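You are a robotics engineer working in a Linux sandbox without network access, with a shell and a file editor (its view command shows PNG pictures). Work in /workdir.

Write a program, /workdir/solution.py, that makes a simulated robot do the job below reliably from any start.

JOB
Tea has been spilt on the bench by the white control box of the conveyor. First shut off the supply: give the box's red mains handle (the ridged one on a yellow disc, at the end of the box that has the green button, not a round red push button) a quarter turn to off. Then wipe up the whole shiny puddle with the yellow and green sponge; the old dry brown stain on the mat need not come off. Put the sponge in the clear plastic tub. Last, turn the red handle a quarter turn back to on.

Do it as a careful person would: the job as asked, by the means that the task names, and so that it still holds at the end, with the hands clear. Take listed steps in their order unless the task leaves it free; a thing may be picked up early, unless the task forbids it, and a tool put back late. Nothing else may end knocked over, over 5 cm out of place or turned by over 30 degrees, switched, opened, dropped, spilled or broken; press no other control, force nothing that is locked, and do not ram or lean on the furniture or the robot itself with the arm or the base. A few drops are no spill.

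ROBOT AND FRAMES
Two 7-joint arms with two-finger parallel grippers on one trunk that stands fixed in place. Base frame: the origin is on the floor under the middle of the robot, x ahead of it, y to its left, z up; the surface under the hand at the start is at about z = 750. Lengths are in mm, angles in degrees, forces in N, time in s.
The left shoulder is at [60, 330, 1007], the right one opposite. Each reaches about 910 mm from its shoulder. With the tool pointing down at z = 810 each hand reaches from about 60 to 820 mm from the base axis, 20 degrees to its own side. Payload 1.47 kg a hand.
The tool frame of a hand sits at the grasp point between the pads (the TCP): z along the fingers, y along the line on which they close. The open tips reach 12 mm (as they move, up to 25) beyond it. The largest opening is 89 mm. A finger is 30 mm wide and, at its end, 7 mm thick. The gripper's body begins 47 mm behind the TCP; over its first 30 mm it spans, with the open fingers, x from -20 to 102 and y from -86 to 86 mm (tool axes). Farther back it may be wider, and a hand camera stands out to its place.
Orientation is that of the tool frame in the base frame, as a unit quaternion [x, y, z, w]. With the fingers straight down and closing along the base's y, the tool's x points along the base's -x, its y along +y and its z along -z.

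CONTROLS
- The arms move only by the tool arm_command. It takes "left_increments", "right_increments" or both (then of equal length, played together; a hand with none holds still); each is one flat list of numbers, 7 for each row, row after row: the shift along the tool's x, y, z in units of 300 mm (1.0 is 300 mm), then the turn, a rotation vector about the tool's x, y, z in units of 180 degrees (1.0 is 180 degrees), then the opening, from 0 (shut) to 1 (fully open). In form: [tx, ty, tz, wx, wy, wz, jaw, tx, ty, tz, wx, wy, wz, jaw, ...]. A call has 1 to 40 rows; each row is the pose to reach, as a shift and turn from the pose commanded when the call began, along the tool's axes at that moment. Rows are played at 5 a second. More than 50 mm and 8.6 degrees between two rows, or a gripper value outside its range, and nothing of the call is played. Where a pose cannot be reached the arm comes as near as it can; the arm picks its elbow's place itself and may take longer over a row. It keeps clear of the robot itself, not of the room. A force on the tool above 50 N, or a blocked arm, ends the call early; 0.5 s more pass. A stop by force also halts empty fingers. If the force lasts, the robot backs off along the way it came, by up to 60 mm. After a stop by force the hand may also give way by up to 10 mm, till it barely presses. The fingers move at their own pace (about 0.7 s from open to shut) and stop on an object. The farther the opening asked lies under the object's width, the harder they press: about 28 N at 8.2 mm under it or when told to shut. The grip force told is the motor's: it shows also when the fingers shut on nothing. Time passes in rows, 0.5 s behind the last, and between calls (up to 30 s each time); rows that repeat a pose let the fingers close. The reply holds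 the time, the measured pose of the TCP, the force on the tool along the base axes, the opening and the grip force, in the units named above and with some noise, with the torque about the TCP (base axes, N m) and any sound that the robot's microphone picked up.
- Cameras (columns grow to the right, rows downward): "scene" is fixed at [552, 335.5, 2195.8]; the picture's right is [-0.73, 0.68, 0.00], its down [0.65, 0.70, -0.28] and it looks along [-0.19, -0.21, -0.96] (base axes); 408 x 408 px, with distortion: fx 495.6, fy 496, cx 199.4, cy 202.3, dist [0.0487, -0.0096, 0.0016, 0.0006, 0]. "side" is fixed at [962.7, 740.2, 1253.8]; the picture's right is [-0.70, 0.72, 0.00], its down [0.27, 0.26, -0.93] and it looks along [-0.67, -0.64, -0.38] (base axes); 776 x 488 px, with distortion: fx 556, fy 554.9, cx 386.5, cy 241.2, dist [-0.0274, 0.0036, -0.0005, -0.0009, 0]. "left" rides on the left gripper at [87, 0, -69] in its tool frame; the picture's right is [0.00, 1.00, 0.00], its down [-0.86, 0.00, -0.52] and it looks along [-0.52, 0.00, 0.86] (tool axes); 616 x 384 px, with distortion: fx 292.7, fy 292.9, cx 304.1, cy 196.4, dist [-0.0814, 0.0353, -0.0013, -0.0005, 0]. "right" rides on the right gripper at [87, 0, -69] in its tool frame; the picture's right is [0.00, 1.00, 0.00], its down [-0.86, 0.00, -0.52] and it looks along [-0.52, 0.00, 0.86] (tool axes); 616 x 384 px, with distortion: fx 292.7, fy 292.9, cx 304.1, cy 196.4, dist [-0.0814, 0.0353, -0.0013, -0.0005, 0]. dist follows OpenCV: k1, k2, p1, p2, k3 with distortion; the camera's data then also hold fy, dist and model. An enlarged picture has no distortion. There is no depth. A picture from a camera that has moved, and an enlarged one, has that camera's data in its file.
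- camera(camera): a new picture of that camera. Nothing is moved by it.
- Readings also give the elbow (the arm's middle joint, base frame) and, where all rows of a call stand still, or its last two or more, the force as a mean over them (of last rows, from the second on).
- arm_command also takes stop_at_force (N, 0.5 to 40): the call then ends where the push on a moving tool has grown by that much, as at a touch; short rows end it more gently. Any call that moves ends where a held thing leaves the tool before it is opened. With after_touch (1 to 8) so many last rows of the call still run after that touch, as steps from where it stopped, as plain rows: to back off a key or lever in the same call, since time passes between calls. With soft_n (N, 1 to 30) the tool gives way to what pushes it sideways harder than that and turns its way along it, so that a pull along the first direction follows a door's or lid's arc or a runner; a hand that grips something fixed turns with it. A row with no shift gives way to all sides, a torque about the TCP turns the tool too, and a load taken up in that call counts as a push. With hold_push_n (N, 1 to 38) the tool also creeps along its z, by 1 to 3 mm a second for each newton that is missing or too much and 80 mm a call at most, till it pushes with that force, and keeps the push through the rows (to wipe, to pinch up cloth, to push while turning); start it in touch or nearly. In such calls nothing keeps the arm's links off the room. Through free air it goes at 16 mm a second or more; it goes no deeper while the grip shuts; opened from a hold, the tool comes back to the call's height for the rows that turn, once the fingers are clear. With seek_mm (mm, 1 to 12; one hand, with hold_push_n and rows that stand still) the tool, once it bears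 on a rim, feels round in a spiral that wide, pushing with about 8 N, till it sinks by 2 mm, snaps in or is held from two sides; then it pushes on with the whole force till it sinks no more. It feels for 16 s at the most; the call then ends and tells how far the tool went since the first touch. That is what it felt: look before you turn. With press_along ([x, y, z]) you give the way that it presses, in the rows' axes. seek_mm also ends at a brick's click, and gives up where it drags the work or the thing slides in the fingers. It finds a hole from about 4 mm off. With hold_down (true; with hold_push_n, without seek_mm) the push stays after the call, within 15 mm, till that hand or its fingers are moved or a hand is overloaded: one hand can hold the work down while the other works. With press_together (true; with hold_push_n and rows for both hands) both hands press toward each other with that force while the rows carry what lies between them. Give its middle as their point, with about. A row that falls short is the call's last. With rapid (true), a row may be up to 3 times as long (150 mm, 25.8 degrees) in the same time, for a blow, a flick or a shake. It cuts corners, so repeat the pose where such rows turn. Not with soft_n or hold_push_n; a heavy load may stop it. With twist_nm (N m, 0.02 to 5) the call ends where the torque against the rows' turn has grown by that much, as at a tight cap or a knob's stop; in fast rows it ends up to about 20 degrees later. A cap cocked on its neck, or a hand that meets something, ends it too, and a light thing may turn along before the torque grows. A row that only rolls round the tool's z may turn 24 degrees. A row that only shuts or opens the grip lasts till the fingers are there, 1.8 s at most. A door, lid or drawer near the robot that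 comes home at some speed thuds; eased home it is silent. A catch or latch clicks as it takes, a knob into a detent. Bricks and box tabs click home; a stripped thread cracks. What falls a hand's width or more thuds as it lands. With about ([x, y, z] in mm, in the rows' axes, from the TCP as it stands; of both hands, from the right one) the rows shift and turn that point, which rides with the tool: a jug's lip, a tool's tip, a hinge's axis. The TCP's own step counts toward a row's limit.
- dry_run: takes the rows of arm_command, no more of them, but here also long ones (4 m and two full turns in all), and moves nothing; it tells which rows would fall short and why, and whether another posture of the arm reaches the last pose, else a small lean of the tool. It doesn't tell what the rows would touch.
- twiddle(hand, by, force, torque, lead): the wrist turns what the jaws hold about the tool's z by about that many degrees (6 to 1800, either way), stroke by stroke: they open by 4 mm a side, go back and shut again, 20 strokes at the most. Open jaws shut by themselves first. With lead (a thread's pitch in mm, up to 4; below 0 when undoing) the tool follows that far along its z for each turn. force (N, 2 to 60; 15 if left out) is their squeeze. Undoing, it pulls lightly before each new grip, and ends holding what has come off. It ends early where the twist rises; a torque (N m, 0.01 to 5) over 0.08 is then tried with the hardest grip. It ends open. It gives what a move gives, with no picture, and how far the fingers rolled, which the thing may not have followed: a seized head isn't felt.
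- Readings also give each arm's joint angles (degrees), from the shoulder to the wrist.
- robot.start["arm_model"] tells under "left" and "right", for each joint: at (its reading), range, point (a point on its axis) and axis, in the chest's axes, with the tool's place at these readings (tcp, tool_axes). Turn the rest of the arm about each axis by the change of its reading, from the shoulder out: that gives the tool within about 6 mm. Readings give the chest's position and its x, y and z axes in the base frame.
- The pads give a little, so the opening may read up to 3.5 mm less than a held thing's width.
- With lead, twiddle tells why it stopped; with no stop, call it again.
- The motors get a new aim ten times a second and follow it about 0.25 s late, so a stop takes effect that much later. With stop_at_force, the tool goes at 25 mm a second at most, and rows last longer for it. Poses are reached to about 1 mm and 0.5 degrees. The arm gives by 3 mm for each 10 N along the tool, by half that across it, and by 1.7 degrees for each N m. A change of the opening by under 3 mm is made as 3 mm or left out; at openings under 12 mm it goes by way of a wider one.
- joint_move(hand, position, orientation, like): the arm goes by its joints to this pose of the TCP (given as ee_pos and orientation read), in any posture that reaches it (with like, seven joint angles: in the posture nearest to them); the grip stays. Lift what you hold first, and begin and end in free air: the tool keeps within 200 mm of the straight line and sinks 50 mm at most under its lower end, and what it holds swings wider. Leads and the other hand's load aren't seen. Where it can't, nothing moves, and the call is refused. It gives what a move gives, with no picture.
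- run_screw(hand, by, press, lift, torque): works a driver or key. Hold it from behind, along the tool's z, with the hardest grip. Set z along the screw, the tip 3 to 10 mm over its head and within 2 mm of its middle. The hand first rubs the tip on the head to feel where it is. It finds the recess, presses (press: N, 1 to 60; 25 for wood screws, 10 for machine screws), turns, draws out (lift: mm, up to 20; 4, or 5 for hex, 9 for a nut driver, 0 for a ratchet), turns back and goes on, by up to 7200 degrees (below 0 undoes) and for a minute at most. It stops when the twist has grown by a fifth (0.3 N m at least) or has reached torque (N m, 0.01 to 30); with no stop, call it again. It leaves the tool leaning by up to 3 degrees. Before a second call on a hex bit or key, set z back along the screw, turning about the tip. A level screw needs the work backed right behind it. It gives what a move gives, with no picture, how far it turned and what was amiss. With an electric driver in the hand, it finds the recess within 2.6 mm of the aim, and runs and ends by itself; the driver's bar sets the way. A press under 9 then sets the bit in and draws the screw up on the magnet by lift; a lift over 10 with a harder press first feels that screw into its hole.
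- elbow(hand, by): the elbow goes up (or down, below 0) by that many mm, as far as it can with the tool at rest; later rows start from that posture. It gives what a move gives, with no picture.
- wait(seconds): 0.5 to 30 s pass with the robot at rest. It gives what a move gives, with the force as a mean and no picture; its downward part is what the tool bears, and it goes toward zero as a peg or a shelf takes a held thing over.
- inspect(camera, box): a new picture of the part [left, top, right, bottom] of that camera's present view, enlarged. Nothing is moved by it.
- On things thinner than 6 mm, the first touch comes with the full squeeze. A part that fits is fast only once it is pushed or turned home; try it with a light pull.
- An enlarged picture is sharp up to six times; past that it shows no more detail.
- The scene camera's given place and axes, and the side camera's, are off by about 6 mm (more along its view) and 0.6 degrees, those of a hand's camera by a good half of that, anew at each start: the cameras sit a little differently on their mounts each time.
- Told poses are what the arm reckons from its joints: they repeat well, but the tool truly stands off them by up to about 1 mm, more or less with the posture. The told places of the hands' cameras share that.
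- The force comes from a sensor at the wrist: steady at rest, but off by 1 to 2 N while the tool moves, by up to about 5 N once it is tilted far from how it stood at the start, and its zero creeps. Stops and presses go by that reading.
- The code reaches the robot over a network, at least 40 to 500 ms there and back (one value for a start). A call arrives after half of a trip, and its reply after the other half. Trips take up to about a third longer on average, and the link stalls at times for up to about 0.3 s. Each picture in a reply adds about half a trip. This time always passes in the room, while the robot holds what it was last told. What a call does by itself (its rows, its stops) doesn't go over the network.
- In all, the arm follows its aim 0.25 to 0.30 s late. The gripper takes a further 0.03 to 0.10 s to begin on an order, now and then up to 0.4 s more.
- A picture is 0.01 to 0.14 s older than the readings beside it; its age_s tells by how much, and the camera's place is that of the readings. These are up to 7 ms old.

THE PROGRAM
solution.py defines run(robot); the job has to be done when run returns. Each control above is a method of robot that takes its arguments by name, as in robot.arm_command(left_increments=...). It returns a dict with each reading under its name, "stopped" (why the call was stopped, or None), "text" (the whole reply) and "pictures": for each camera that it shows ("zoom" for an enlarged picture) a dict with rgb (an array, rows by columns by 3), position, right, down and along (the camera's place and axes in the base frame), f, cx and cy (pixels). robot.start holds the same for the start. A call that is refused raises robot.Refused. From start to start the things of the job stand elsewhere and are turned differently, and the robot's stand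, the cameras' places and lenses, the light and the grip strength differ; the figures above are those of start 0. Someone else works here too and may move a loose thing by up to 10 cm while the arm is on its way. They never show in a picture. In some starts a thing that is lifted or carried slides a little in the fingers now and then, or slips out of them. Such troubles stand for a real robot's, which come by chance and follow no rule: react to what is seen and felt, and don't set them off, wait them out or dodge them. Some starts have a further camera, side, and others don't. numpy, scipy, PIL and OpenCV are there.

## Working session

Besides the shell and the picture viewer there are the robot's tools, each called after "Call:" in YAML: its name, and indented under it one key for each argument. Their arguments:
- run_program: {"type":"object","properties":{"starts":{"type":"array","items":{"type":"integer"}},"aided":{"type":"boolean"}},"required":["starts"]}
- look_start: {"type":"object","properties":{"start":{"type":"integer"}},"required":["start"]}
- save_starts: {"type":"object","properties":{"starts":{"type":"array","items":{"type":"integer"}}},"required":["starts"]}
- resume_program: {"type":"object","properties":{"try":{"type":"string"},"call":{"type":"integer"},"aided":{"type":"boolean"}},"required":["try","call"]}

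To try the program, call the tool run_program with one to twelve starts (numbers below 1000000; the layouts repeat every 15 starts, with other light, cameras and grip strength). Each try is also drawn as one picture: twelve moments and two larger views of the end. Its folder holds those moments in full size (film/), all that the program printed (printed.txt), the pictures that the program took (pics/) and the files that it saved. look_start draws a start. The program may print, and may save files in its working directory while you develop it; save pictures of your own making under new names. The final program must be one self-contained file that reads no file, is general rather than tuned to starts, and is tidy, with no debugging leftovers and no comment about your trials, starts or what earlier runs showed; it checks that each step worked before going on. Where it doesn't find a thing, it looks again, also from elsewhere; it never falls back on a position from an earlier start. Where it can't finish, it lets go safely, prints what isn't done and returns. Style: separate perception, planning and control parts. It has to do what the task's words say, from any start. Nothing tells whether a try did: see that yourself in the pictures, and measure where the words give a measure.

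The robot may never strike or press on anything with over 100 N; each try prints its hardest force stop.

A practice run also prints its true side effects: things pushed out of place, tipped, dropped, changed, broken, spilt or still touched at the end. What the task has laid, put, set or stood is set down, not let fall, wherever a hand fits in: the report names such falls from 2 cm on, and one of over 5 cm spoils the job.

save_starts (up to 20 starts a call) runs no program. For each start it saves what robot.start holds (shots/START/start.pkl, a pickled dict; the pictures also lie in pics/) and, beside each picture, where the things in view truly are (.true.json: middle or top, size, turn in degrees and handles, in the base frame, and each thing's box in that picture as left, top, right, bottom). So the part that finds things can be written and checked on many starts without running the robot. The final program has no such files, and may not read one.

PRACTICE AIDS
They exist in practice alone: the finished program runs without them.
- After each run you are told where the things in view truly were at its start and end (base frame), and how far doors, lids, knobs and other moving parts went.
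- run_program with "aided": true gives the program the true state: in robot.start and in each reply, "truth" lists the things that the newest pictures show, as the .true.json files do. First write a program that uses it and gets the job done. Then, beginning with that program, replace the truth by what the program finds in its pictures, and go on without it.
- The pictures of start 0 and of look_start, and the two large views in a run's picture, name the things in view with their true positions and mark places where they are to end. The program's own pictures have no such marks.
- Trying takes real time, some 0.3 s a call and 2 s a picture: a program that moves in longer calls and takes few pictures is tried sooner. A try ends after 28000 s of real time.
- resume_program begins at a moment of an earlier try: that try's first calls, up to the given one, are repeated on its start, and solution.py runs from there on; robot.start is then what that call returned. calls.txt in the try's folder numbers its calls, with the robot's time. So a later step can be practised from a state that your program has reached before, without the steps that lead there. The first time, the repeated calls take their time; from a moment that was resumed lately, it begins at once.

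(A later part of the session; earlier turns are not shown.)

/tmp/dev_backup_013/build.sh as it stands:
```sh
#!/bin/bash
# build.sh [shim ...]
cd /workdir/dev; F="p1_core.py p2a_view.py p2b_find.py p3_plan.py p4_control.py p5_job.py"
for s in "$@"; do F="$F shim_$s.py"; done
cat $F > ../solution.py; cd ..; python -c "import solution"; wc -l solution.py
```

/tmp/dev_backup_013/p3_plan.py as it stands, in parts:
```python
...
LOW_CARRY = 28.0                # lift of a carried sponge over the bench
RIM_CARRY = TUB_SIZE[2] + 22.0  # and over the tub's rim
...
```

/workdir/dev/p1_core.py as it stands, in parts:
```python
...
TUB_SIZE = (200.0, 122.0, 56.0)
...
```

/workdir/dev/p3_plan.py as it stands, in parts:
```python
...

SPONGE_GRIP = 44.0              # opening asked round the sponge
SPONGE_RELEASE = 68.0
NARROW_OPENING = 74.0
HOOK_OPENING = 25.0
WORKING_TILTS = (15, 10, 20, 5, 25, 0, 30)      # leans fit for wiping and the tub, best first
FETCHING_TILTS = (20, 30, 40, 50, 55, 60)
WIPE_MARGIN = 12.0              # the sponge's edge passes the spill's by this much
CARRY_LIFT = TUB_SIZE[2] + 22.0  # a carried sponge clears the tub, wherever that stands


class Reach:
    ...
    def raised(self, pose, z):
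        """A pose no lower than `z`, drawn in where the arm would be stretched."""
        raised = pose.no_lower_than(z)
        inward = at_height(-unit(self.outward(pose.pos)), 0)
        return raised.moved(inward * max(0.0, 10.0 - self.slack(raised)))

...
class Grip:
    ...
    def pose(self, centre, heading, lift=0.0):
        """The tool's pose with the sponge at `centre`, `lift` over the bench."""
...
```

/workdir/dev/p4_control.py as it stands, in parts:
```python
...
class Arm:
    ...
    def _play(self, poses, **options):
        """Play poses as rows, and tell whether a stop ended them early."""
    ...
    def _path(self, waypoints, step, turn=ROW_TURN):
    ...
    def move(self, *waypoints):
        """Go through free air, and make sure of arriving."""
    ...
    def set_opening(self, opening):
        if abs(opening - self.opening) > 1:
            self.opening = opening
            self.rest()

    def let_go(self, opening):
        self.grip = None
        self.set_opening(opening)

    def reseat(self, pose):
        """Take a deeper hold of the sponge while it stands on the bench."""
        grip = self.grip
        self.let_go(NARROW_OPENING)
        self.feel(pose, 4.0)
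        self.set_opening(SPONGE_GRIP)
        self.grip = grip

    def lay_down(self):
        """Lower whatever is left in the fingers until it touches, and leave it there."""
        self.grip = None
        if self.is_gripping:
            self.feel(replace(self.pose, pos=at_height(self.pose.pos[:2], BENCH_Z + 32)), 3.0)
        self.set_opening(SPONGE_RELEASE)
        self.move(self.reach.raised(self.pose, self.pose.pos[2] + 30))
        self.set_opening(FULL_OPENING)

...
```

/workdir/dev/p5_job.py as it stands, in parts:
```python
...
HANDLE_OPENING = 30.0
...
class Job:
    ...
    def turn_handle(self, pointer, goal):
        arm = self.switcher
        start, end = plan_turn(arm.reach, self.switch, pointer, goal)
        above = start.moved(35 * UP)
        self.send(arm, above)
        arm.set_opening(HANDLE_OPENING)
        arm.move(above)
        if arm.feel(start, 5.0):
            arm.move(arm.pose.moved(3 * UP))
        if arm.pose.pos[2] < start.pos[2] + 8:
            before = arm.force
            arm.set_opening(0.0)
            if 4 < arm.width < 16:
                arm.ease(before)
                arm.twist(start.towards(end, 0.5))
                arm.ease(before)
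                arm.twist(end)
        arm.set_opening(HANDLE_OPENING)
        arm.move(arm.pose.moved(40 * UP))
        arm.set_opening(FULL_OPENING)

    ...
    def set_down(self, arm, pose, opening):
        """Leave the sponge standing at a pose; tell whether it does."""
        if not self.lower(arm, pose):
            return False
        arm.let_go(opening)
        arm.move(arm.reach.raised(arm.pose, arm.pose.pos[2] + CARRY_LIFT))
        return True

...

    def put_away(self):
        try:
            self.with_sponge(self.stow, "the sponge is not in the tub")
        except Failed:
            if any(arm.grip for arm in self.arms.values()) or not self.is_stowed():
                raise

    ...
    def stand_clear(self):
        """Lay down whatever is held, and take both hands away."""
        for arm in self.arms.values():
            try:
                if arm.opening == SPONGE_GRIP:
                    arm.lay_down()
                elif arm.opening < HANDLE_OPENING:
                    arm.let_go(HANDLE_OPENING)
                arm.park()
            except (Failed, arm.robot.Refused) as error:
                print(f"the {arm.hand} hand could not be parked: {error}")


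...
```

View /workdir/runs/016_start12/seq.png

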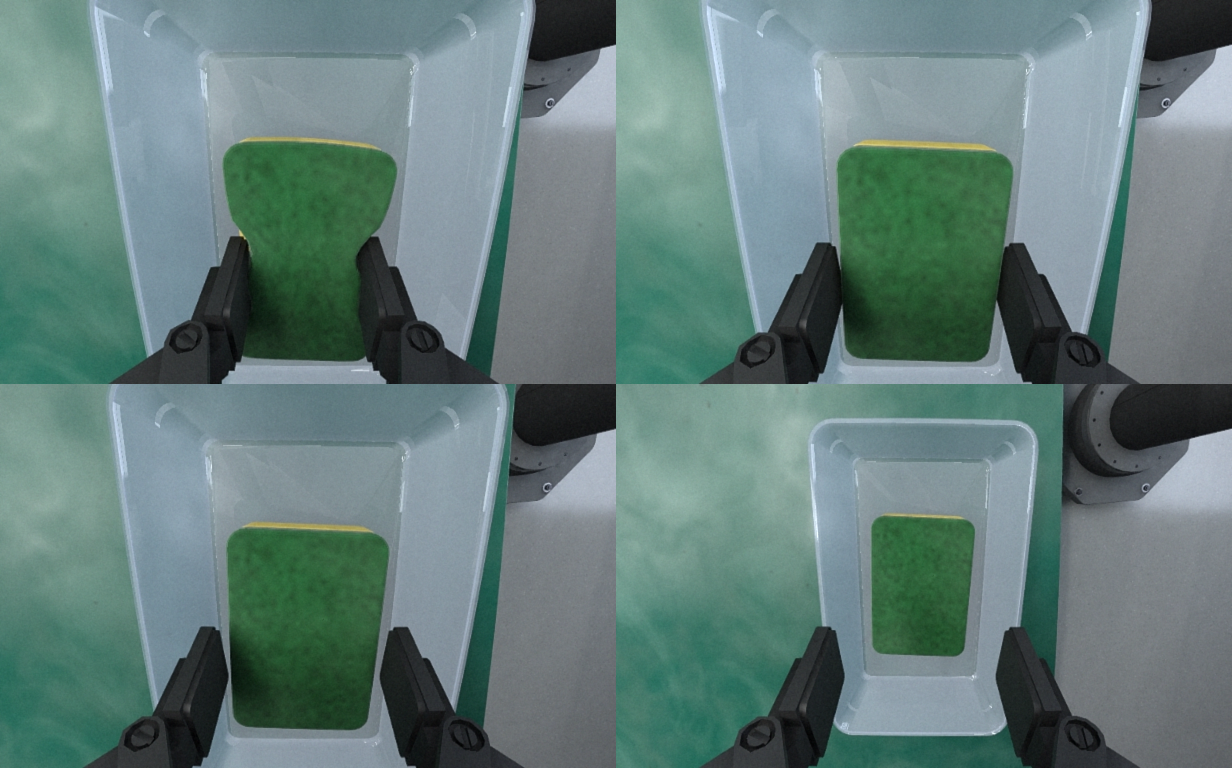

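```bash
cd /workdir/dev; python - <<'E'
def sub(f,a,b):
    s=open(f).read(); assert s.count(a)==1,(f,a,s.count(a)); open(f,'w').write(s.replace(a,b))
sub('p4_control.py','''    def let_go(self, opening):
        self.grip = None
        self.set_opening(opening)

''','''    def leave(self, opening):
        """Let go of the sponge, and draw the fingers up slowly so that they don't brush it."""
        self.grip = None
        self.set_opening(opening)
        self._play(self._path([self.reach.raised(self.pose, self.pose.pos[2] + 45)], step=8.0))

''')
sub('p4_control.py','''        grip = self.grip
        self.let_go(NARROW_OPENING)
''','''        grip, self.grip = self.grip, None
        self.set_opening(NARROW_OPENING)
''')
sub('p4_control.py','''        self.set_opening(SPONGE_RELEASE)
        self.move(self.reach.raised(self.pose, self.pose.pos[2] + 30))
''','''        self.leave(SPONGE_RELEASE)
''')
sub('p5_job.py','''        arm.let_go(opening)
        arm.move(arm.reach.raised(arm.pose, arm.pose.pos[2] + CARRY_LIFT))
''','''        arm.leave(opening)
''')
sub('p5_job.py','arm.let_go(HANDLE_OPENING)','arm.set_opening(HANDLE_OPENING)')
sub('p5_job.py','''    def put_away(self):
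        try:''','''    def put_away(self):
        """Stow the sponge; one that has slipped into the tub and can't be had again stays there."""
        try:''')
sub('p3_plan.py','''SPONGE_GRIP = 44.0              # opening asked round the sponge
SPONGE_RELEASE = 68.0
NARROW_OPENING = 74.0
HOOK_OPENING = 25.0
WORKING_TILTS = (15, 10, 20, 5, 25, 0, 30)      # leans fit for wiping and the tub, best first
FETCHING_TILTS = (20, 30, 40, 50, 55, 60)
WIPE_MARGIN = 12.0              # the sponge's edge passes the spill's by this much
CARRY_LIFT = TUB_SIZE[2] + 22.0  # a carried sponge clears the tub, wherever that stands
''','''SPONGE_GRIP = 44.0                  # opening asked round the sponge
SPONGE_RELEASE = 68.0
NARROW_OPENING = 74.0               # passes the sponge and still fits in the tub
HOOK_OPENING = 25.0
WORKING_TILTS = (15, 10, 20, 5, 25, 0, 30)      # leans fit for wiping and the tub, best first
FETCHING_TILTS = (20, 30, 40, 50, 55, 60)
WIPE_MARGIN = 12.0                  # the sponge's edge passes the spill's by this much
CARRY_LIFT = TUB_SIZE[2] + 22.0     # a carried sponge clears the tub, wherever that stands
''')
E
cd ..; bash dev/build.sh; awk 'length>100{print FILENAME": "FNR": "length}' solution.py; python -m pyflakes solution.py 2>&1 | head; python - <<'E'
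import re,ast
s=open('/workdir/solution.py').read(); t=ast.parse(s)
names=[n.name for n in ast.walk(t) if isinstance(n,(ast.FunctionDef,ast.ClassDef))]+[x.id for n in t.body if isinstance(n,ast.Assign) for x in ast.walk(n.targets[0]) if isinstance(x,ast.Name)]+[a.asname or a.name for n in t.body if isinstance(n,(ast.Import,ast.ImportFrom)) for a in n.names]
print([n for n in names if len(re.findall(r'\b'+n+r'\b',s))<2])
print(re.findall(r'open\(|pickle|truth|let_go|LOW_CARRY|RIM_CARRY',s), [m.start() for m in re.finditer(r'\n\n\n\n',s)])
E
sed -n '/---- taking the sponge/,$p' solution.py
```

```text
1350 solution.py
python3.13: No module named pyflakes
['run']
[] []
    # ---- taking the sponge -------------------------------------------------------------

    def grasp(self, arm, pick, replan):
        """Close the hand on the sponge, unless a last look finds it gone; tell whether it holds."""
        self.send(arm, pick.hover)
        arm.set_opening(FULL_OPENING)
        planned, self.sponge = self.sponge, find_sponge(arm.look())
        if self.sponge is None:
            self.sponge = planned
            return False
        pick = replan() if self.sponge.agrees_with(planned, 20, 15) else None
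        if pick is None or abs(pick.pose.heading - arm.pose.heading) > 25:
            return False
        arm.set_opening(pick.opening)
        arm.move(pick.pose.moved(50 * UP))
        blocked = arm.feel(pick.pose, 4.0) and arm.pose.pos[2] > pick.pose.pos[2] + 5
        between = None if blocked else find_sponge(arm.look())
        if between and between.agrees_with(self.sponge, 10, 10):
            arm.set_opening(SPONGE_GRIP)
            if arm.is_gripping:
                arm.grip = pick.grip
                return True
            arm.set_opening(pick.opening)
        arm.move(pick.hover)
        return False

    def lower(self, arm, pose):
        """Bring the sponge to a pose until it touches; tell whether it came down far enough."""
        self.carry(arm, pose)
        above = arm.pose
        arm.feel(pose.moved(-10 * UP), 3.0)
        if arm.pose.pos[2] < pose.pos[2] + 28:
            return True
        arm.move(above)
        return False

    def set_down(self, arm, pose, opening):
        """Leave the sponge standing at a pose; tell whether it does."""
        if not self.lower(arm, pose):
            return False
        arm.leave(opening)
        return True

    def fetch(self, grips):
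        """Bring a sponge that lies far off or awkwardly to where it can be taken properly."""
        obstacles = self.obstacles()
        reaches = {hand: arm.reach for hand, arm in self.arms.items()}
        hand, pick = plan_fetching_pick(reaches, self.sponge, obstacles)
        if pick is None:
            self.draw_nearer(reaches, obstacles)
            return
        arm = self.arms[hand]
        spot = plan_handy_spot(
            arm.reach, pick.grip, self.sponge,
            lambda points: is_bare(self.views, points, self.sponge),
            lambda sponge: plan_working_pick(self.wiper.reach, sponge, grips, obstacles, 35),
            obstacles)
        if spot is None:
            raise Failed("there is no bare spot to bring the sponge to")

        def replan():
            return plan_fetching_pick({hand: arm.reach}, self.sponge, obstacles)[1]

        if not self.grasp(arm, pick, replan):
            return
        taken_at = arm.pose
        if self.set_down(arm, arm.grip.pose(spot.centre, spot.heading), FULL_OPENING):
            self.sponge = spot
        elif self.set_down(arm, taken_at, FULL_OPENING):
            self.locate_tub()
        else:
            raise Failed("the sponge could not be set down")

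    def draw_nearer(self, reaches, obstacles):
        hand, start, end = plan_hook(reaches, self.sponge, obstacles)
        if hand is None:
            raise Failed("the sponge is out of reach")
        arm = self.arms[hand]
        self.send(arm, start.moved(45 * UP - 25 * start.rot[:, 2]))
        arm.set_opening(HOOK_OPENING)
        arm.move(start.moved(22 * UP))
        arm.feel(start, 5.0)
        arm.feel(end.no_lower_than(arm.pose.pos[2]), 12.0)
        arm.move(arm.pose.moved(50 * UP))

    def take_sponge(self):
        arm = self.wiper
        for _ in range(8):
            self.locate_sponge()
            grips = working_grips(arm.reach, self.spill, self.tub, self.obstacles())
            if not grips:
                raise Failed("the puddle or the tub is out of reach")

            def replan(slack=5.0):
                task = arm.reach, self.sponge, grips
                return (plan_working_pick(*task, self.obstacles(), slack)
                        or plan_tight_pick(*task, self.tub, self.switch.blocks(), slack))

            pick = replan(slack=10.0)
            if pick is None:
                self.fetch(grips)
            elif self.grasp(arm, pick, replan):
                return
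        raise Failed("the sponge could not be taken")

    def with_sponge(self, step, trouble):
        """Repeat a step until it reports success, taking the sponge up again when it is lost."""
        for _ in range(6):
            try:
                if self.wiper.grip is None:
                    self.take_sponge()
                if step():
                    return
            except Slipped as slip:
                print(f"{slip}; taking it again")
                self.recover()
        raise Failed(trouble)

    def recover(self):
        """Free the hand after a slip, and see where the tub now stands."""
        for arm in self.arms.values():
            if arm.opening == SPONGE_GRIP:
                self.sponge = replace(self.sponge, centre=arm.pose.pos[:2])
                arm.lay_down()
        self.locate_tub()

    # ---- wiping ------------------------------------------------------------------------

    def spill_view(self):
        """A picture of the spill's place, taken past the sponge in the hand."""
        arm, camera = self.wiper, self.views[-1]
        grip = replace(arm.grip, play=15.0)

        def sees(pose, points):
            return camera.from_pose(pose, SPONGE_GRIP, grip).shows(points).all()

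        pose = plan_spill_view(arm.reach, arm.grip, self.spill, sees, self.obstacles())
        if pose is None:
            raise Failed("there is no clear view with the sponge in the hand")
        self.carry(arm, pose)
        view = arm.look()
        view.hide(arm.pose, arm.width, grip)
        return view

    def wipe(self):
        """Wipe to and fro over the spill; tell whether it is all gone."""
        arm = self.wiper
        strokes, _ = plan_wipe(arm.reach, arm.grip, self.spill, self.obstacles())
        if not strokes:
            raise Failed("the puddle is out of reach")
        course = [pose for start, end in strokes for pose in (end, start, end)]
        if not self.lower(arm, course[0]):
            self.hover_over_tub()
            return False
        if arm.pose.pos[2] > course[0].pos[2] + 10:
            arm.reseat(course[0])
        arm.rub([course[0]] + 2 * course, WIPE_PUSH)
        residue = find_residue(self.spill_view(), self.spill)
        if residue is not None:
            self.spill = np.vstack([self.spill, residue])
        return residue is None

    def wipe_up(self):
        self.locate_tub()
        self.locate_spill()
        self.with_sponge(self.wipe, "the puddle is not all wiped up")
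        self.spill = None

    # ---- putting the sponge away -------------------------------------------------------

    def hover_over_tub(self):
        """Hold the sponge over the tub as it stands now; give the pose in it, if there is one."""
        arm = self.wiper
        for _ in range(5):
            pose = plan_place(arm.reach, arm.grip, self.tub)
            if pose is None:
                return None
            self.carry(arm, pose.moved(CARRY_LIFT * UP))
            tub = find_tub(arm.look())
            for shift in ((0, 0, 110), (0, 90, 110), (0, -90, 110), (-60, 0, 200)):
                if tub is None:
                    arm.move(arm.raised(pose.moved(CARRY_LIFT * UP + shift)))
                    tub = find_tub(arm.look())
            if tub is None:
                break
            stayed, self.tub = tub.agrees_with(self.tub, 10, 5), tub
            if stayed:
                return plan_place(arm.reach, arm.grip, tub)
        raise Failed("the tub was not found again")

    def stow(self):
        """Set the sponge down in the tub; tell whether it lies there."""
        arm = self.wiper
        pose = self.hover_over_tub()
        if pose is None:
            raise Failed("the tub is out of reach")
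        if not self.set_down(arm, pose, SPONGE_RELEASE):
            return False
        self.sponge = replace(self.sponge, centre=self.tub.centre)
        return self.is_stowed()

    def is_stowed(self):
        self.locate_sponge()
        self.locate_tub()
        return self.tub.outside(self.sponge.footprint()).max() < 0

    def put_away(self):
        """Stow the sponge; one that has slipped into the tub and can't be had again stays there."""
        try:
            self.with_sponge(self.stow, "the sponge is not in the tub")
        except Failed:
            if any(arm.grip for arm in self.arms.values()) or not self.is_stowed():
                raise

    # ---- the end -----------------------------------------------------------------------

    def stand_clear(self):
        """Lay down whatever is held, and take both hands away."""
        for arm in self.arms.values():
            try:
                if arm.opening == SPONGE_GRIP:
                    arm.lay_down()
                elif arm.opening < HANDLE_OPENING:
                    arm.set_opening(HANDLE_OPENING)
                arm.park()
            except (Failed, arm.robot.Refused) as error:
                print(f"the {arm.hand} hand could not be parked: {error}")


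def run(robot):
    job = Job(robot)
    steps = [("turn the mains off", lambda: job.set_mains(OFF)),
             ("wipe up the puddle", job.wipe_up),
             ("put the sponge in the tub", job.put_away),
             ("turn the mains back on", lambda: job.set_mains(ON))]
    try:
        while steps:
            steps[0][1]()
            print(f"done: {steps.pop(0)[0]}")
    except (Failed, robot.Refused) as error:
        print(f"{error}; not done: {', '.join(name for name, _ in steps)}")
    job.stand_clear()
```

Call:
run_program:
  starts: [20010,21016,22022,23028,24034,25040,26046,27052,28058,29064,30070,31076]

```text
start 20010: the program ran to its end; ended at 178 s after 102 calls; force stops 0; side effects: none; picture: runs/017_start20010/film.png
truly, at the start (base frame, mm): belt mains switch middle [420.0, -255.0, 815.0], turned to 90.0 degrees (shut 0.0, open 90.0); sponge middle [649.0, 288.0, 766.0]; clear plastic tub top [357.0, 357.0, 754.0], turned -93.0 degrees; green start button middle [420.0, -320.0, 814.0], slid to -0.0 (shut 0.0, open 4.0); clear plastic tub middle [357.0, 357.0, 778.0], turned -93.0 degrees; red stop button middle [420.0, -375.0, 814.0], slid to -0.0 (shut 0.0, open 4.0); belt speed dial middle [420.0, -435.0, 815.0], turned to 60.0 degrees (shut 0.0, open 120.0)
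truly, at the end (base frame, mm): belt mains switch middle [420.0, -255.0, 815.0], turned to 89.9 degrees (shut 0.0, open 90.0); sponge middle [354.0, 355.0, 770.0]; clear plastic tub top [357.0, 357.0, 754.0], turned -93.0 degrees; belt speed dial middle [420.0, -435.0, 815.0], turned to 60.0 degrees (shut 0.0, open 120.0); red stop button middle [420.0, -375.0, 814.0], slid to -0.0 (shut 0.0, open 4.0); emergency stop middle [422.0, -505.0, 830.0], slid to 0.0 (shut 0.0, open 8.0); green start button middle [420.0, -320.0, 814.0], slid to -0.0 (shut 0.0, open 4.0); counter reset button middle [492.0, -442.0, 814.0], slid to -0.0 (shut 0.0, open 4.0); line lamp switch middle [488.0, -505.0, 815.0], turned to 90.0 degrees (shut 0.0, open 90.0); clear plastic tub middle [357.0, 357.0, 778.0], turned -93.0 degrees; dusting brush middle [610.0, 490.0, 758.0], turned -20.0 degrees; black watch shell middle [637.0, -348.0, 759.0], turned -96.0 degrees; black watch shell middle [635.0, -295.0, 759.0], turned -95.0 degrees; black watch shell middle [633.0, -238.0, 759.0], turned -88.0 degrees
truly, parts that move: belt mains switch turns from 0 (shut) to 90 (open) degrees: 90 at the start, 0 to 90 on the way, 89.9 at the end; green start button slides from 0 (shut) to 4 (open) mm: -0 at the start, -0 to -0 on the way, -0 at the end; red stop button slides from 0 (shut) to 4 (open) mm: -0 at the start, -0 to -0 on the way, -0 at the end; belt speed dial turns from 0 (shut) to 120 (open) degrees: 60 at the start, 60 to 60 on the way, 60 at the end; digital scale tare button slides from 0 (shut) to 2 (open) mm: -0 at the start, -0 to -0 on the way, -0 at the end; counter reset button slides from 0 (shut) to 4 (open) mm: -0 at the start, -0 to -0 on the way, -0 at the end; emergency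 stop slides from 0 (shut) to 8 (open) mm: 0 at the start, 0 to 0 on the way, 0 at the end; line lamp switch turns from 0 (shut) to 90 (open) degrees: 90 at the start, 90 to 90 on the way, 90 at the end
done: turn the mains off
done: wipe up the puddle
done: put the sponge in the tub
done: turn the mains back on

start 21016: the program ran to its end; ended at 174 s after 103 calls; force stops 0; side effects: none; picture: runs/017_start21016/film.png
truly, at the start (base frame, mm): belt mains switch middle [720.0, -205.0, 815.0], turned to 90.0 degrees (shut 0.0, open 90.0); sponge middle [640.0, 107.0, 766.0]; clear plastic tub top [719.0, 351.0, 754.0], turned 8.0 degrees
truly, at the end (base frame, mm): belt mains switch middle [720.0, -205.0, 815.0], turned to 90.0 degrees (shut 0.0, open 90.0); sponge middle [718.0, 353.0, 770.0]; clear plastic tub top [719.0, 351.0, 754.0], turned 8.0 degrees; emergency stop middle [722.0, -455.0, 830.0], slid to 0.0 (shut 0.0, open 8.0); belt speed dial middle [720.0, -385.0, 815.0], turned to 60.0 degrees (shut 0.0, open 120.0); red stop button middle [720.0, -325.0, 814.0], slid to -0.0 (shut 0.0, open 4.0)
truly, parts that move: belt mains switch turns from 0 (shut) to 90 (open) degrees: 90 at the start, -0 to 90 on the way, 90 at the end; red stop button slides from 0 (shut) to 4 (open) mm: -0 at the start, -0 to -0 on the way, -0 at the end; green start button slides from 0 (shut) to 4 (open) mm: -0 at the start, -0 to -0 on the way, -0 at the end; belt speed dial turns from 0 (shut) to 120 (open) degrees: 60 at the start, 60 to 60 on the way, 60 at the end; emergency stop slides from 0 (shut) to 8 (open) mm: 0 at the start, 0 to 0 on the way, 0 at the end; counter reset button slides from 0 (shut) to 4 (open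) mm: -0 at the start, -0 to -0 on the way, -0 at the end; line lamp switch turns from 0 (shut) to 90 (open) degrees: 90 at the start, 90 to 90 on the way, 90 at the end; digital scale tare button slides from 0 (shut) to 2 (open) mm: -0 at the start, -0 to -0 on the way, -0 at the end
done: turn the mains off
done: wipe up the puddle
done: put the sponge in the tub
done: turn the mains back on

start 22022: the program ran to its end; ended at 172 s after 101 calls; force stops 0; side effects: none; picture: runs/017_start22022/film.png
truly, at the start (base frame, mm): belt mains switch middle [620.0, -155.0, 815.0], turned to 90.0 degrees (shut 0.0, open 90.0); sponge middle [674.0, 129.0, 766.0]; clear plastic tub top [623.0, 403.0, 754.0], turned -9.0 degrees; green start button middle [620.0, -220.0, 814.0], slid to -0.0 (shut 0.0, open 4.0); clear plastic tub middle [623.0, 403.0, 778.0], turned -9.0 degrees; red stop button middle [620.0, -275.0, 814.0], slid to -0.0 (shut 0.0, open 4.0)
truly, at the end (base frame, mm): belt mains switch middle [620.0, -155.0, 815.0], turned to 90.0 degrees (shut 0.0, open 90.0); sponge middle [617.0, 409.0, 770.0]; clear plastic tub top [623.0, 403.0, 754.0], turned -9.0 degrees; emergency stop middle [622.0, -405.0, 830.0], slid to 0.0 (shut 0.0, open 8.0); belt speed dial middle [620.0, -335.0, 815.0], turned to 60.0 degrees (shut 0.0, open 120.0); red stop button middle [620.0, -275.0, 814.0], slid to -0.0 (shut 0.0, open 4.0); clear plastic tub middle [623.0, 403.0, 778.0], turned -9.0 degrees; green start button middle [620.0, -220.0, 814.0], slid to -0.0 (shut 0.0, open 4.0); line lamp switch middle [688.0, -405.0, 815.0], turned to 90.0 degrees (shut 0.0, open 90.0); counter reset button middle [692.0, -342.0, 814.0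], slid to -0.0 (shut 0.0, open 4.0)
truly, parts that move: belt mains switch turns from 0 (shut) to 90 (open) degrees: 90 at the start, 0.6 to 90 on the way, 90 at the end; green start button slides from 0 (shut) to 4 (open) mm: -0 at the start, -0 to -0 on the way, -0 at the end; red stop button slides from 0 (shut) to 4 (open) mm: -0 at the start, -0 to -0 on the way, -0 at the end; belt speed dial turns from 0 (shut) to 120 (open) degrees: 60 at the start, 60 to 60 on the way, 60 at the end; emergency stop slides from 0 (shut) to 8 (open) mm: 0 at the start, 0 to 0 on the way, 0 at the end; counter reset button slides from 0 (shut) to 4 (open) mm: -0 at the start, -0 to -0 on the way, -0 at the end; line lamp switch turns from 0 (shut) to 90 (open) degrees: 90 at the start, 90 to 90 on the way, 90 at the end; digital scale tare button slides from 0 (shut) to 2 (open) mm: -0 at the start, -0 to -0 on the way, -0 at the end
done: turn the mains off
done: wipe up the puddle
done: put the sponge in the tub
done: turn the mains back on

start 23028: the program ran to its end; ended at 179 s after 102 calls; force stops 0; side effects: none; picture: runs/017_start23028/film.png
truly, at the start (base frame, mm): belt mains switch middle [720.0, -205.0, 815.0], turned to 90.0 degrees (shut 0.0, open 90.0); sponge middle [803.0, 88.0, 766.0]; clear plastic tub top [728.0, 373.0, 754.0], turned 0.0 degrees
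truly, at the end (base frame, mm): belt mains switch middle [720.0, -205.0, 815.0], turned to 90.0 degrees (shut 0.0, open 90.0); sponge middle [726.0, 376.0, 770.0]; clear plastic tub top [728.0, 373.0, 754.0], turned 0.0 degrees; emergency stop middle [722.0, -455.0, 830.0], slid to 0.0 (shut 0.0, open 8.0); belt speed dial middle [720.0, -385.0, 815.0], turned to 60.0 degrees (shut 0.0, open 120.0); red stop button middle [720.0, -325.0, 814.0], slid to -0.0 (shut 0.0, open 4.0)
truly, parts that move: belt mains switch turns from 0 (shut) to 90 (open) degrees: 90 at the start, -0 to 90 on the way, 90 at the end; red stop button slides from 0 (shut) to 4 (open) mm: -0 at the start, -0 to -0 on the way, -0 at the end; green start button slides from 0 (shut) to 4 (open) mm: -0 at the start, -0 to -0 on the way, -0 at the end; belt speed dial turns from 0 (shut) to 120 (open) degrees: 60 at the start, 60 to 60 on the way, 60 at the end; emergency stop slides from 0 (shut) to 8 (open) mm: 0 at the start, 0 to 0 on the way, 0 at the end; counter reset button slides from 0 (shut) to 4 (open) mm: -0 at the start, -0 to -0 on the way, -0 at the end; line lamp switch turns from 0 (shut) to 90 (open) degrees: 90 at the start, 90 to 90 on the way, 90 at the end; digital scale tare button slides from 0 (shut) to 2 (open) mm: -0 at the start, -0 to -0 on the way, -0 at the end
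done: turn the mains off
done: wipe up the puddle
done: put the sponge in the tub
done: turn the mains back on

start 24034: the program ran to its end; ended at 189 s after 99 calls; force stops 0; side effects: none; picture: runs/017_start24034/film.png
truly, at the start (base frame, mm): belt mains switch middle [670.0, -155.0, 815.0], turned to 90.0 degrees (shut 0.0, open 90.0); sponge middle [796.0, 7.0, 766.0]; clear plastic tub top [658.0, 210.0, 754.0], turned -24.0 degrees
truly, at the end (base frame, mm): belt mains switch middle [670.0, -155.0, 815.0], turned to 89.6 degrees (shut 0.0, open 90.0); sponge middle [656.0, 210.0, 770.0]; clear plastic tub top [658.0, 210.0, 754.0], turned -24.0 degrees; emergency stop middle [672.0, -405.0, 830.0], slid to 0.0 (shut 0.0, open 8.0); belt speed dial middle [670.0, -335.0, 815.0], turned to 60.0 degrees (shut 0.0, open 120.0); red stop button middle [670.0, -275.0, 814.0], slid to -0.0 (shut 0.0, open 4.0); green start button middle [670.0, -220.0, 814.0], slid to -0.0 (shut 0.0, open 4.0)
truly, parts that move: belt mains switch turns from 0 (shut) to 90 (open) degrees: 90 at the start, -0 to 90 on the way, 89.6 at the end; emergency stop slides from 0 (shut) to 8 (open) mm: 0 at the start, 0 to 0 on the way, 0 at the end; belt speed dial turns from 0 (shut) to 120 (open) degrees: 60 at the start, 60 to 60 on the way, 60 at the end; red stop button slides from 0 (shut) to 4 (open) mm: -0 at the start, -0 to -0 on the way, -0 at the end; green start button slides from 0 (shut) to 4 (open) mm: -0 at the start, -0 to -0 on the way, -0 at the end; counter reset button slides from 0 (shut) to 4 (open) mm: -0 at the start, -0 to -0 on the way, -0 at the end; line lamp switch turns from 0 (shut) to 90 (open) degrees: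 90 at the start, 90 to 90 on the way, 90 at the end; digital scale tare button slides from 0 (shut) to 2 (open) mm: -0 at the start, -0 to -0 on the way, -0 at the end
done: turn the mains off
done: wipe up the puddle
done: put the sponge in the tub
done: turn the mains back on

start 25040: the program ran to its end; ended at 210 s after 117 calls; force stops 0; side effects: none; picture: runs/017_start25040/film.png
truly, at the start (base frame, mm): belt mains switch middle [670.0, -205.0, 815.0], turned to 90.0 degrees (shut 0.0, open 90.0); sponge middle [763.0, -30.0, 766.0]; clear plastic tub top [669.0, 227.0, 754.0], turned 169.0 degrees
truly, at the end (base frame, mm): belt mains switch middle [670.0, -205.0, 815.0], turned to 89.6 degrees (shut 0.0, open 90.0); sponge middle [667.0, 227.0, 770.0]; clear plastic tub top [669.0, 227.0, 754.0], turned 169.0 degrees; emergency stop middle [672.0, -455.0, 830.0], slid to 0.0 (shut 0.0, open 8.0); belt speed dial middle [670.0, -385.0, 815.0], turned to 60.0 degrees (shut 0.0, open 120.0); red stop button middle [670.0, -325.0, 814.0], slid to -0.0 (shut 0.0, open 4.0); green start button middle [670.0, -270.0, 814.0], slid to -0.0 (shut 0.0, open 4.0)
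truly, parts that move: belt mains switch turns from 0 (shut) to 90 (open) degrees: 90 at the start, -0 to 90 on the way, 89.6 at the end; green start button slides from 0 (shut) to 4 (open) mm: -0 at the start, -0 to -0 on the way, -0 at the end; red stop button slides from 0 (shut) to 4 (open) mm: -0 at the start, -0 to -0 on the way, -0 at the end; belt speed dial turns from 0 (shut) to 120 (open) degrees: 60 at the start, 60 to 60 on the way, 60 at the end; emergency stop slides from 0 (shut) to 8 (open) mm: 0 at the start, 0 to 0 on the way, 0 at the end; counter reset button slides from 0 (shut) to 4 (open) mm: -0 at the start, -0 to -0 on the way, -0 at the end; line lamp switch turns from 0 (shut) to 90 (open) degrees: 90 at the start, 90 to 90 on the way, 90 at the end; digital scale tare button slides from 0 (shut) to 2 (open) mm: -0 at the start, -0 to -0 on the way, -0 at the end
done: turn the mains off
done: wipe up the puddle
done: put the sponge in the tub
done: turn the mains back on

start 26046: the program ran to its end; ended at 210 s after 117 calls; force stops 0; side effects: none; picture: runs/017_start26046/film.png
truly, at the start (base frame, mm): belt mains switch middle [670.0, -255.0, 815.0], turned to 90.0 degrees (shut 0.0, open 90.0); sponge middle [813.0, 64.0, 766.0]; clear plastic tub top [622.0, 243.0, 754.0], turned 159.0 degrees; green start button middle [670.0, -320.0, 814.0], slid to -0.0 (shut 0.0, open 4.0); red stop button middle [670.0, -375.0, 814.0], slid to -0.0 (shut 0.0, open 4.0); belt speed dial middle [670.0, -435.0, 815.0], turned to 60.0 degrees (shut 0.0, open 120.0); clear plastic tub middle [622.0, 243.0, 778.0], turned 159.0 degrees
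truly, at the end (base frame, mm): belt mains switch middle [670.0, -255.0, 815.0], turned to 90.0 degrees (shut 0.0, open 90.0); sponge middle [622.0, 245.0, 770.0]; clear plastic tub top [622.0, 243.0, 754.0], turned 159.0 degrees; red stop button middle [670.0, -375.0, 814.0], slid to -0.0 (shut 0.0, open 4.0); belt speed dial middle [670.0, -435.0, 815.0], turned to 60.0 degrees (shut 0.0, open 120.0); emergency stop middle [672.0, -505.0, 830.0], slid to 0.0 (shut 0.0, open 8.0); green start button middle [670.0, -320.0, 814.0], slid to -0.0 (shut 0.0, open 4.0); clear plastic tub middle [622.0, 243.0, 778.0], turned 159.0 degrees
truly, parts that move: belt mains switch turns from 0 (shut) to 90 (open) degrees: 90 at the start, -0 to 90 on the way, 90 at the end; green start button slides from 0 (shut) to 4 (open) mm: -0 at the start, -0 to -0 on the way, -0 at the end; red stop button slides from 0 (shut) to 4 (open) mm: -0 at the start, -0 to -0 on the way, -0 at the end; belt speed dial turns from 0 (shut) to 120 (open) degrees: 60 at the start, 60 to 60 on the way, 60 at the end; counter reset button slides from 0 (shut) to 4 (open) mm: -0 at the start, -0 to -0 on the way, -0 at the end; emergency stop slides from 0 (shut) to 8 (open) mm: 0 at the start, 0 to 0 on the way, 0 at the end; line lamp switch turns from 0 (shut) to 90 (open) degrees: 90 at the start, 90 to 90 on the way, 90 at the end; digital scale tare button slides from 0 (shut) to 2 (open) mm: -0 at the start, -0 to -0 on the way, -0 at the end
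done: turn the mains off
done: wipe up the puddle
done: put the sponge in the tub
done: turn the mains back on

start 27052: the program ran to its end; ended at 197 s after 117 calls; force stops 0; side effects: none; picture: runs/017_start27052/film.png
truly, at the start (base frame, mm): belt mains switch middle [720.0, -205.0, 815.0], turned to 90.0 degrees (shut 0.0, open 90.0); sponge middle [821.0, -29.0, 766.0]; clear plastic tub top [645.0, 207.0, 754.0], turned 131.0 degrees
truly, at the end (base frame, mm): belt mains switch middle [720.0, -205.0, 815.0], turned to 89.7 degrees (shut 0.0, open 90.0); sponge middle [640.0, 209.0, 770.0]; clear plastic tub top [645.0, 207.0, 754.0], turned 131.0 degrees; emergency stop middle [722.0, -455.0, 830.0], slid to 0.0 (shut 0.0, open 8.0); belt speed dial middle [720.0, -385.0, 815.0], turned to 60.0 degrees (shut 0.0, open 120.0); red stop button middle [720.0, -325.0, 814.0], slid to -0.0 (shut 0.0, open 4.0)
truly, parts that move: belt mains switch turns from 0 (shut) to 90 (open) degrees: 90 at the start, 0 to 90 on the way, 89.7 at the end; green start button slides from 0 (shut) to 4 (open) mm: -0 at the start, -0 to -0 on the way, -0 at the end; red stop button slides from 0 (shut) to 4 (open) mm: -0 at the start, -0 to -0 on the way, -0 at the end; belt speed dial turns from 0 (shut) to 120 (open) degrees: 60 at the start, 60 to 60 on the way, 60 at the end; emergency stop slides from 0 (shut) to 8 (open) mm: 0 at the start, 0 to 0 on the way, 0 at the end; counter reset button slides from 0 (shut) to 4 (open) mm: -0 at the start, -0 to -0 on the way, -0 at the end; line lamp switch turns from 0 (shut) to 90 (open) degrees: 90 at the start, 90 to 90 on the way, 90 at the end; digital scale tare button slides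 from 0 (shut) to 2 (open) mm: -0 at the start, -0 to -0 on the way, -0 at the end
done: turn the mains off
done: wipe up the puddle
done: put the sponge in the tub
done: turn the mains back on

start 28058: the program ran to its end; ended at 199 s after 101 calls; force stops 0; side effects: none; picture: runs/017_start28058/film.png
truly, at the start (base frame, mm): belt mains switch middle [670.0, -205.0, 815.0], turned to 90.0 degrees (shut 0.0, open 90.0); sponge middle [685.0, 98.0, 766.0]; clear plastic tub top [615.0, 329.0, 754.0], turned 17.0 degrees; emergency stop middle [672.0, -455.0, 830.0], slid to 0.0 (shut 0.0, open 8.0)
truly, at the end (base frame, mm): belt mains switch middle [670.0, -205.0, 815.0], turned to 89.5 degrees (shut 0.0, open 90.0); sponge middle [614.0, 325.0, 770.0]; clear plastic tub top [615.0, 329.0, 754.0], turned 17.0 degrees; emergency stop middle [672.0, -455.0, 830.0], slid to 0.0 (shut 0.0, open 8.0); clear plastic tub middle [615.0, 329.0, 778.0], turned 17.0 degrees; belt speed dial middle [670.0, -385.0, 815.0], turned to 60.0 degrees (shut 0.0, open 120.0); red stop button middle [670.0, -325.0, 814.0], slid to -0.0 (shut 0.0, open 4.0); green start button middle [670.0, -270.0, 814.0], slid to -0.0 (shut 0.0, open 4.0)
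truly, parts that move: belt mains switch turns from 0 (shut) to 90 (open) degrees: 90 at the start, -0 to 90 on the way, 89.5 at the end; emergency stop slides from 0 (shut) to 8 (open) mm: 0 at the start, 0 to 0 on the way, 0 at the end; red stop button slides from 0 (shut) to 4 (open) mm: -0 at the start, -0 to -0 on the way, -0 at the end; green start button slides from 0 (shut) to 4 (open) mm: -0 at the start, -0 to -0 on the way, -0 at the end; belt speed dial turns from 0 (shut) to 120 (open) degrees: 60 at the start, 60 to 60 on the way, 60 at the end; counter reset button slides from 0 (shut) to 4 (open) mm: -0 at the start, -0 to -0 on the way, -0 at the end; line lamp switch turns from 0 (shut) to 90 (open) degrees: 90 at the start, 90 to 90 on the way, 90 at the end; digital scale tare button slides from 0 (shut) to 2 (open) mm: -0 at the start, -0 to -0 on the way, -0 at the end
done: turn the mains off
done: wipe up the puddle
done: put the sponge in the tub
done: turn the mains back on

start 29064: the program ran to its end; ended at 158 s after 99 calls; force stops 0; side effects: none; picture: runs/017_start29064/film.png
truly, at the start (base frame, mm): belt mains switch middle [670.0, -205.0, 815.0], turned to 90.0 degrees (shut 0.0, open 90.0); sponge middle [632.0, 107.0, 766.0]; clear plastic tub top [672.0, 308.0, 754.0], turned 101.0 degrees
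truly, at the end (base frame, mm): belt mains switch middle [670.0, -205.0, 815.0], turned to 89.9 degrees (shut 0.0, open 90.0); sponge middle [671.0, 310.0, 770.0]; clear plastic tub top [672.0, 308.0, 754.0], turned 101.0 degrees; emergency stop middle [672.0, -455.0, 830.0], slid to 0.0 (shut 0.0, open 8.0); belt speed dial middle [670.0, -385.0, 815.0], turned to 60.0 degrees (shut 0.0, open 120.0); red stop button middle [670.0, -325.0, 814.0], slid to -0.0 (shut 0.0, open 4.0); green start button middle [670.0, -270.0, 814.0], slid to -0.0 (shut 0.0, open 4.0); clear plastic tub middle [672.0, 308.0, 778.0], turned 101.0 degrees
truly, parts that move: belt mains switch turns from 0 (shut) to 90 (open) degrees: 90 at the start, -0 to 90 on the way, 89.9 at the end; green start button slides from 0 (shut) to 4 (open) mm: -0 at the start, -0 to -0 on the way, -0 at the end; red stop button slides from 0 (shut) to 4 (open) mm: -0 at the start, -0 to -0 on the way, -0 at the end; belt speed dial turns from 0 (shut) to 120 (open) degrees: 60 at the start, 60 to 60 on the way, 60 at the end; emergency stop slides from 0 (shut) to 8 (open) mm: 0 at the start, 0 to 0 on the way, 0 at the end; counter reset button slides from 0 (shut) to 4 (open) mm: -0 at the start, -0 to -0 on the way, -0 at the end; line lamp switch turns from 0 (shut) to 90 (open) degrees: 90 at the start, 90 to 90 on the way, 90 at the end; digital scale tare button slides from 0 (shut) to 2 (open) mm: -0 at the start, -0 to -0 on the way, -0 at the end
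done: turn the mains off
done: wipe up the puddle
done: put the sponge in the tub
done: turn the mains back on

start 30070: the program ran to its end; ended at 237 s after 116 calls; force stops 0; side effects: none; picture: runs/017_start30070/film.png
truly, at the start (base frame, mm): belt mains switch middle [670.0, -255.0, 815.0], turned to 90.0 degrees (shut 0.0, open 90.0); sponge middle [817.0, -66.0, 766.0]; clear plastic tub top [615.0, 213.0, 754.0], turned -44.0 degrees
truly, at the end (base frame, mm): belt mains switch middle [670.0, -255.0, 815.0], turned to 89.8 degrees (shut 0.0, open 90.0); sponge middle [613.0, 213.0, 770.0]; clear plastic tub top [615.0, 213.0, 754.0], turned -44.0 degrees; belt speed dial middle [670.0, -435.0, 815.0], turned to 60.0 degrees (shut 0.0, open 120.0); red stop button middle [670.0, -375.0, 814.0], slid to -0.0 (shut 0.0, open 4.0); emergency stop middle [672.0, -505.0, 830.0], slid to 0.0 (shut 0.0, open 8.0); green start button middle [670.0, -320.0, 814.0], slid to -0.0 (shut 0.0, open 4.0); clear plastic tub middle [615.0, 213.0, 778.0], turned -44.0 degrees
truly, parts that move: belt mains switch turns from 0 (shut) to 90 (open) degrees: 90 at the start, -0 to 90 on the way, 89.8 at the end; green start button slides from 0 (shut) to 4 (open) mm: -0 at the start, -0 to -0 on the way, -0 at the end; red stop button slides from 0 (shut) to 4 (open) mm: -0 at the start, -0 to -0 on the way, -0 at the end; belt speed dial turns from 0 (shut) to 120 (open) degrees: 60 at the start, 60 to 60 on the way, 60 at the end; emergency stop slides from 0 (shut) to 8 (open) mm: 0 at the start, 0 to 0 on the way, 0 at the end; counter reset button slides from 0 (shut) to 4 (open) mm: -0 at the start, -0 to -0 on the way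, -0 at the end; line lamp switch turns from 0 (shut) to 90 (open) degrees: 90 at the start, 90 to 90 on the way, 90 at the end; digital scale tare button slides from 0 (shut) to 2 (open) mm: -0 at the start, -0 to -0 on the way, -0 at the end
done: turn the mains off
done: wipe up the puddle
done: put the sponge in the tub
done: turn the mains back on

start 31076: the program ran to its end; ended at 200 s after 100 calls; force stops 0; side effects: none; picture: runs/017_start31076/film.png
truly, at the start (base frame, mm): belt mains switch middle [670.0, -205.0, 815.0], turned to 90.0 degrees (shut 0.0, open 90.0); sponge middle [663.0, 135.0, 766.0]; clear plastic tub top [591.0, 394.0, 754.0], turned 103.0 degrees
truly, at the end (base frame, mm): belt mains switch middle [670.0, -205.0, 815.0], turned to 89.6 degrees (shut 0.0, open 90.0); sponge middle [586.0, 392.0, 770.0]; clear plastic tub top [591.0, 394.0, 754.0], turned 103.0 degrees; clear plastic tub middle [591.0, 394.0, 778.0], turned 103.0 degrees; emergency stop middle [672.0, -455.0, 830.0], slid to 0.0 (shut 0.0, open 8.0); belt speed dial middle [670.0, -385.0, 815.0], turned to 60.0 degrees (shut 0.0, open 120.0); red stop button middle [670.0, -325.0, 814.0], slid to -0.0 (shut 0.0, open 4.0); green start button middle [670.0, -270.0, 814.0], slid to -0.0 (shut 0.0, open 4.0)
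truly, parts that move: belt mains switch turns from 0 (shut) to 90 (open) degrees: 90 at the start, -0 to 90 on the way, 89.6 at the end; green start button slides from 0 (shut) to 4 (open) mm: -0 at the start, -0 to -0 on the way, -0 at the end; red stop button slides from 0 (shut) to 4 (open) mm: -0 at the start, -0 to -0 on the way, -0 at the end; belt speed dial turns from 0 (shut) to 120 (open) degrees: 60 at the start, 60 to 60 on the way, 60 at the end; emergency stop slides from 0 (shut) to 8 (open) mm: 0 at the start, 0 to 0 on the way, 0 at the end; counter reset button slides from 0 (shut) to 4 (open) mm: -0 at the start, -0 to -0 on the way, -0 at the end; line lamp switch turns from 0 (shut) to 90 (open) degrees: 90 at the start, 90 to 90 on the way, 90 at the end; digital scale tare button slides from 0 (shut) to 2 (open) mm: -0 at the start, -0 to -0 on the way, -0 at the end
done: turn the mains off
done: wipe up the puddle
done: put the sponge in the tub
done: turn the mains back on
```

Call:
run_program:
  starts: [32082,33088,34094]

```text
start 32082: the program ran to its end; ended at 204 s after 121 calls; force stops 0; side effects: none; picture: runs/018_start32082/film.png
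truly, at the start (base frame, mm): belt mains switch middle [670.0, -205.0, 815.0], turned to 90.0 degrees (shut 0.0, open 90.0); sponge middle [927.0, 257.0, 766.0]; clear plastic tub top [606.0, 219.0, 754.0], turned -96.0 degrees
truly, at the end (base frame, mm): belt mains switch middle [670.0, -205.0, 815.0], turned to 90.0 degrees (shut 0.0, open 90.0); sponge middle [605.0, 223.0, 770.0]; clear plastic tub top [606.0, 219.0, 754.0], turned -96.0 degrees; emergency stop middle [672.0, -455.0, 830.0], slid to 0.0 (shut 0.0, open 8.0); belt speed dial middle [670.0, -385.0, 815.0], turned to 60.0 degrees (shut 0.0, open 120.0); red stop button middle [670.0, -325.0, 814.0], slid to -0.0 (shut 0.0, open 4.0); green start button middle [670.0, -270.0, 814.0], slid to -0.0 (shut 0.0, open 4.0); clear plastic tub middle [606.0, 219.0, 778.0], turned -96.0 degrees
truly, parts that move: belt mains switch turns from 0 (shut) to 90 (open) degrees: 90 at the start, -0 to 90 on the way, 90 at the end; red stop button slides from 0 (shut) to 4 (open) mm: -0 at the start, -0 to -0 on the way, -0 at the end; green start button slides from 0 (shut) to 4 (open) mm: -0 at the start, -0 to -0 on the way, -0 at the end; belt speed dial turns from 0 (shut) to 120 (open) degrees: 60 at the start, 60 to 60 on the way, 60 at the end; emergency stop slides from 0 (shut) to 8 (open) mm: 0 at the start, 0 to 0 on the way, 0 at the end; counter reset button slides from 0 (shut) to 4 (open) mm: -0 at the start, -0 to -0 on the way, -0 at the end; line lamp switch turns from 0 (shut) to 90 (open) degrees: 90 at the start, 90 to 90 on the way, 90 at the end; digital scale tare button slides from 0 (shut) to 2 (open) mm: -0 at the start, -0 to -0 on the way, -0 at the end
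done: turn the mains off
done: wipe up the puddle
done: put the sponge in the tub
done: turn the mains back on

start 33088: the program ran to its end; ended at 166 s after 99 calls; force stops 0; side effects: none; picture: runs/018_start33088/film.png
truly, at the start (base frame, mm): belt mains switch middle [670.0, -155.0, 815.0], turned to 90.0 degrees (shut 0.0, open 90.0); sponge middle [763.0, 9.0, 766.0]; clear plastic tub top [645.0, 199.0, 754.0], turned 110.0 degrees; clear plastic tub middle [645.0, 199.0, 778.0], turned 110.0 degrees
truly, at the end (base frame, mm): belt mains switch middle [670.0, -155.0, 815.0], turned to 89.9 degrees (shut 0.0, open 90.0); sponge middle [631.0, 191.0, 770.0]; clear plastic tub top [645.0, 199.0, 754.0], turned 110.0 degrees; emergency stop middle [672.0, -405.0, 830.0], slid to 0.0 (shut 0.0, open 8.0); belt speed dial middle [670.0, -335.0, 815.0], turned to 60.0 degrees (shut 0.0, open 120.0); red stop button middle [670.0, -275.0, 814.0], slid to -0.0 (shut 0.0, open 4.0); green start button middle [670.0, -220.0, 814.0], slid to -0.0 (shut 0.0, open 4.0)
truly, parts that move: belt mains switch turns from 0 (shut) to 90 (open) degrees: 90 at the start, -0 to 90 on the way, 89.9 at the end; emergency stop slides from 0 (shut) to 8 (open) mm: 0 at the start, 0 to 0 on the way, 0 at the end; belt speed dial turns from 0 (shut) to 120 (open) degrees: 60 at the start, 60 to 60 on the way, 60 at the end; red stop button slides from 0 (shut) to 4 (open) mm: -0 at the start, -0 to -0 on the way, -0 at the end; green start button slides from 0 (shut) to 4 (open) mm: -0 at the start, -0 to -0 on the way, -0 at the end; counter reset button slides from 0 (shut) to 4 (open) mm: -0 at the start, -0 to -0 on the way, -0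 at the end; line lamp switch turns from 0 (shut) to 90 (open) degrees: 90 at the start, 90 to 90 on the way, 90 at the end; digital scale tare button slides from 0 (shut) to 2 (open) mm: -0 at the start, -0 to -0 on the way, -0 at the end
done: turn the mains off
done: wipe up the puddle
done: put the sponge in the tub
done: turn the mains back on

start 34094: the program ran to its end; ended at 176 s after 97 calls; force stops 0; side effects: none; picture: runs/018_start34094/film.png
truly, at the start (base frame, mm): belt mains switch middle [670.0, -255.0, 815.0], turned to 90.0 degrees (shut 0.0, open 90.0); sponge middle [795.0, 28.0, 766.0]; clear plastic tub top [625.0, 204.0, 754.0], turned -32.0 degrees; clear plastic tub middle [625.0, 204.0, 778.0], turned -32.0 degrees
truly, at the end (base frame, mm): belt mains switch middle [670.0, -255.0, 815.0], turned to 90.0 degrees (shut 0.0, open 90.0); sponge middle [624.0, 201.0, 770.0]; clear plastic tub top [625.0, 204.0, 754.0], turned -32.0 degrees; belt speed dial middle [670.0, -435.0, 815.0], turned to 60.0 degrees (shut 0.0, open 120.0); red stop button middle [670.0, -375.0, 814.0], slid to -0.0 (shut 0.0, open 4.0); emergency stop middle [672.0, -505.0, 830.0], slid to 0.0 (shut 0.0, open 8.0); green start button middle [670.0, -320.0, 814.0], slid to -0.0 (shut 0.0, open 4.0); clear plastic tub middle [625.0, 204.0, 778.0], turned -32.0 degrees
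truly, parts that move: belt mains switch turns from 0 (shut) to 90 (open) degrees: 90 at the start, 0 to 90 on the way, 90 at the end; green start button slides from 0 (shut) to 4 (open) mm: -0 at the start, -0 to -0 on the way, -0 at the end; red stop button slides from 0 (shut) to 4 (open) mm: -0 at the start, -0 to -0 on the way, -0 at the end; belt speed dial turns from 0 (shut) to 120 (open) degrees: 60 at the start, 60 to 60 on the way, 60 at the end; counter reset button slides from 0 (shut) to 4 (open) mm: -0 at the start, -0 to -0 on the way, -0 at the end; emergency stop slides from 0 (shut) to 8 (open) mm: 0 at the start, 0 to 0 on the way, 0 at the end; line lamp switch turns from 0 (shut) to 90 (open) degrees: 90 at the start, 90 to 90 on the way, 90 at the end; digital scale tare button slides from 0 (shut) to 2 (open) mm: -0 at the start, -0 to -0 on the way, -0 at the end
done: turn the mains off
done: wipe up the puddle
done: put the sponge in the tub
done: turn the mains back on
```

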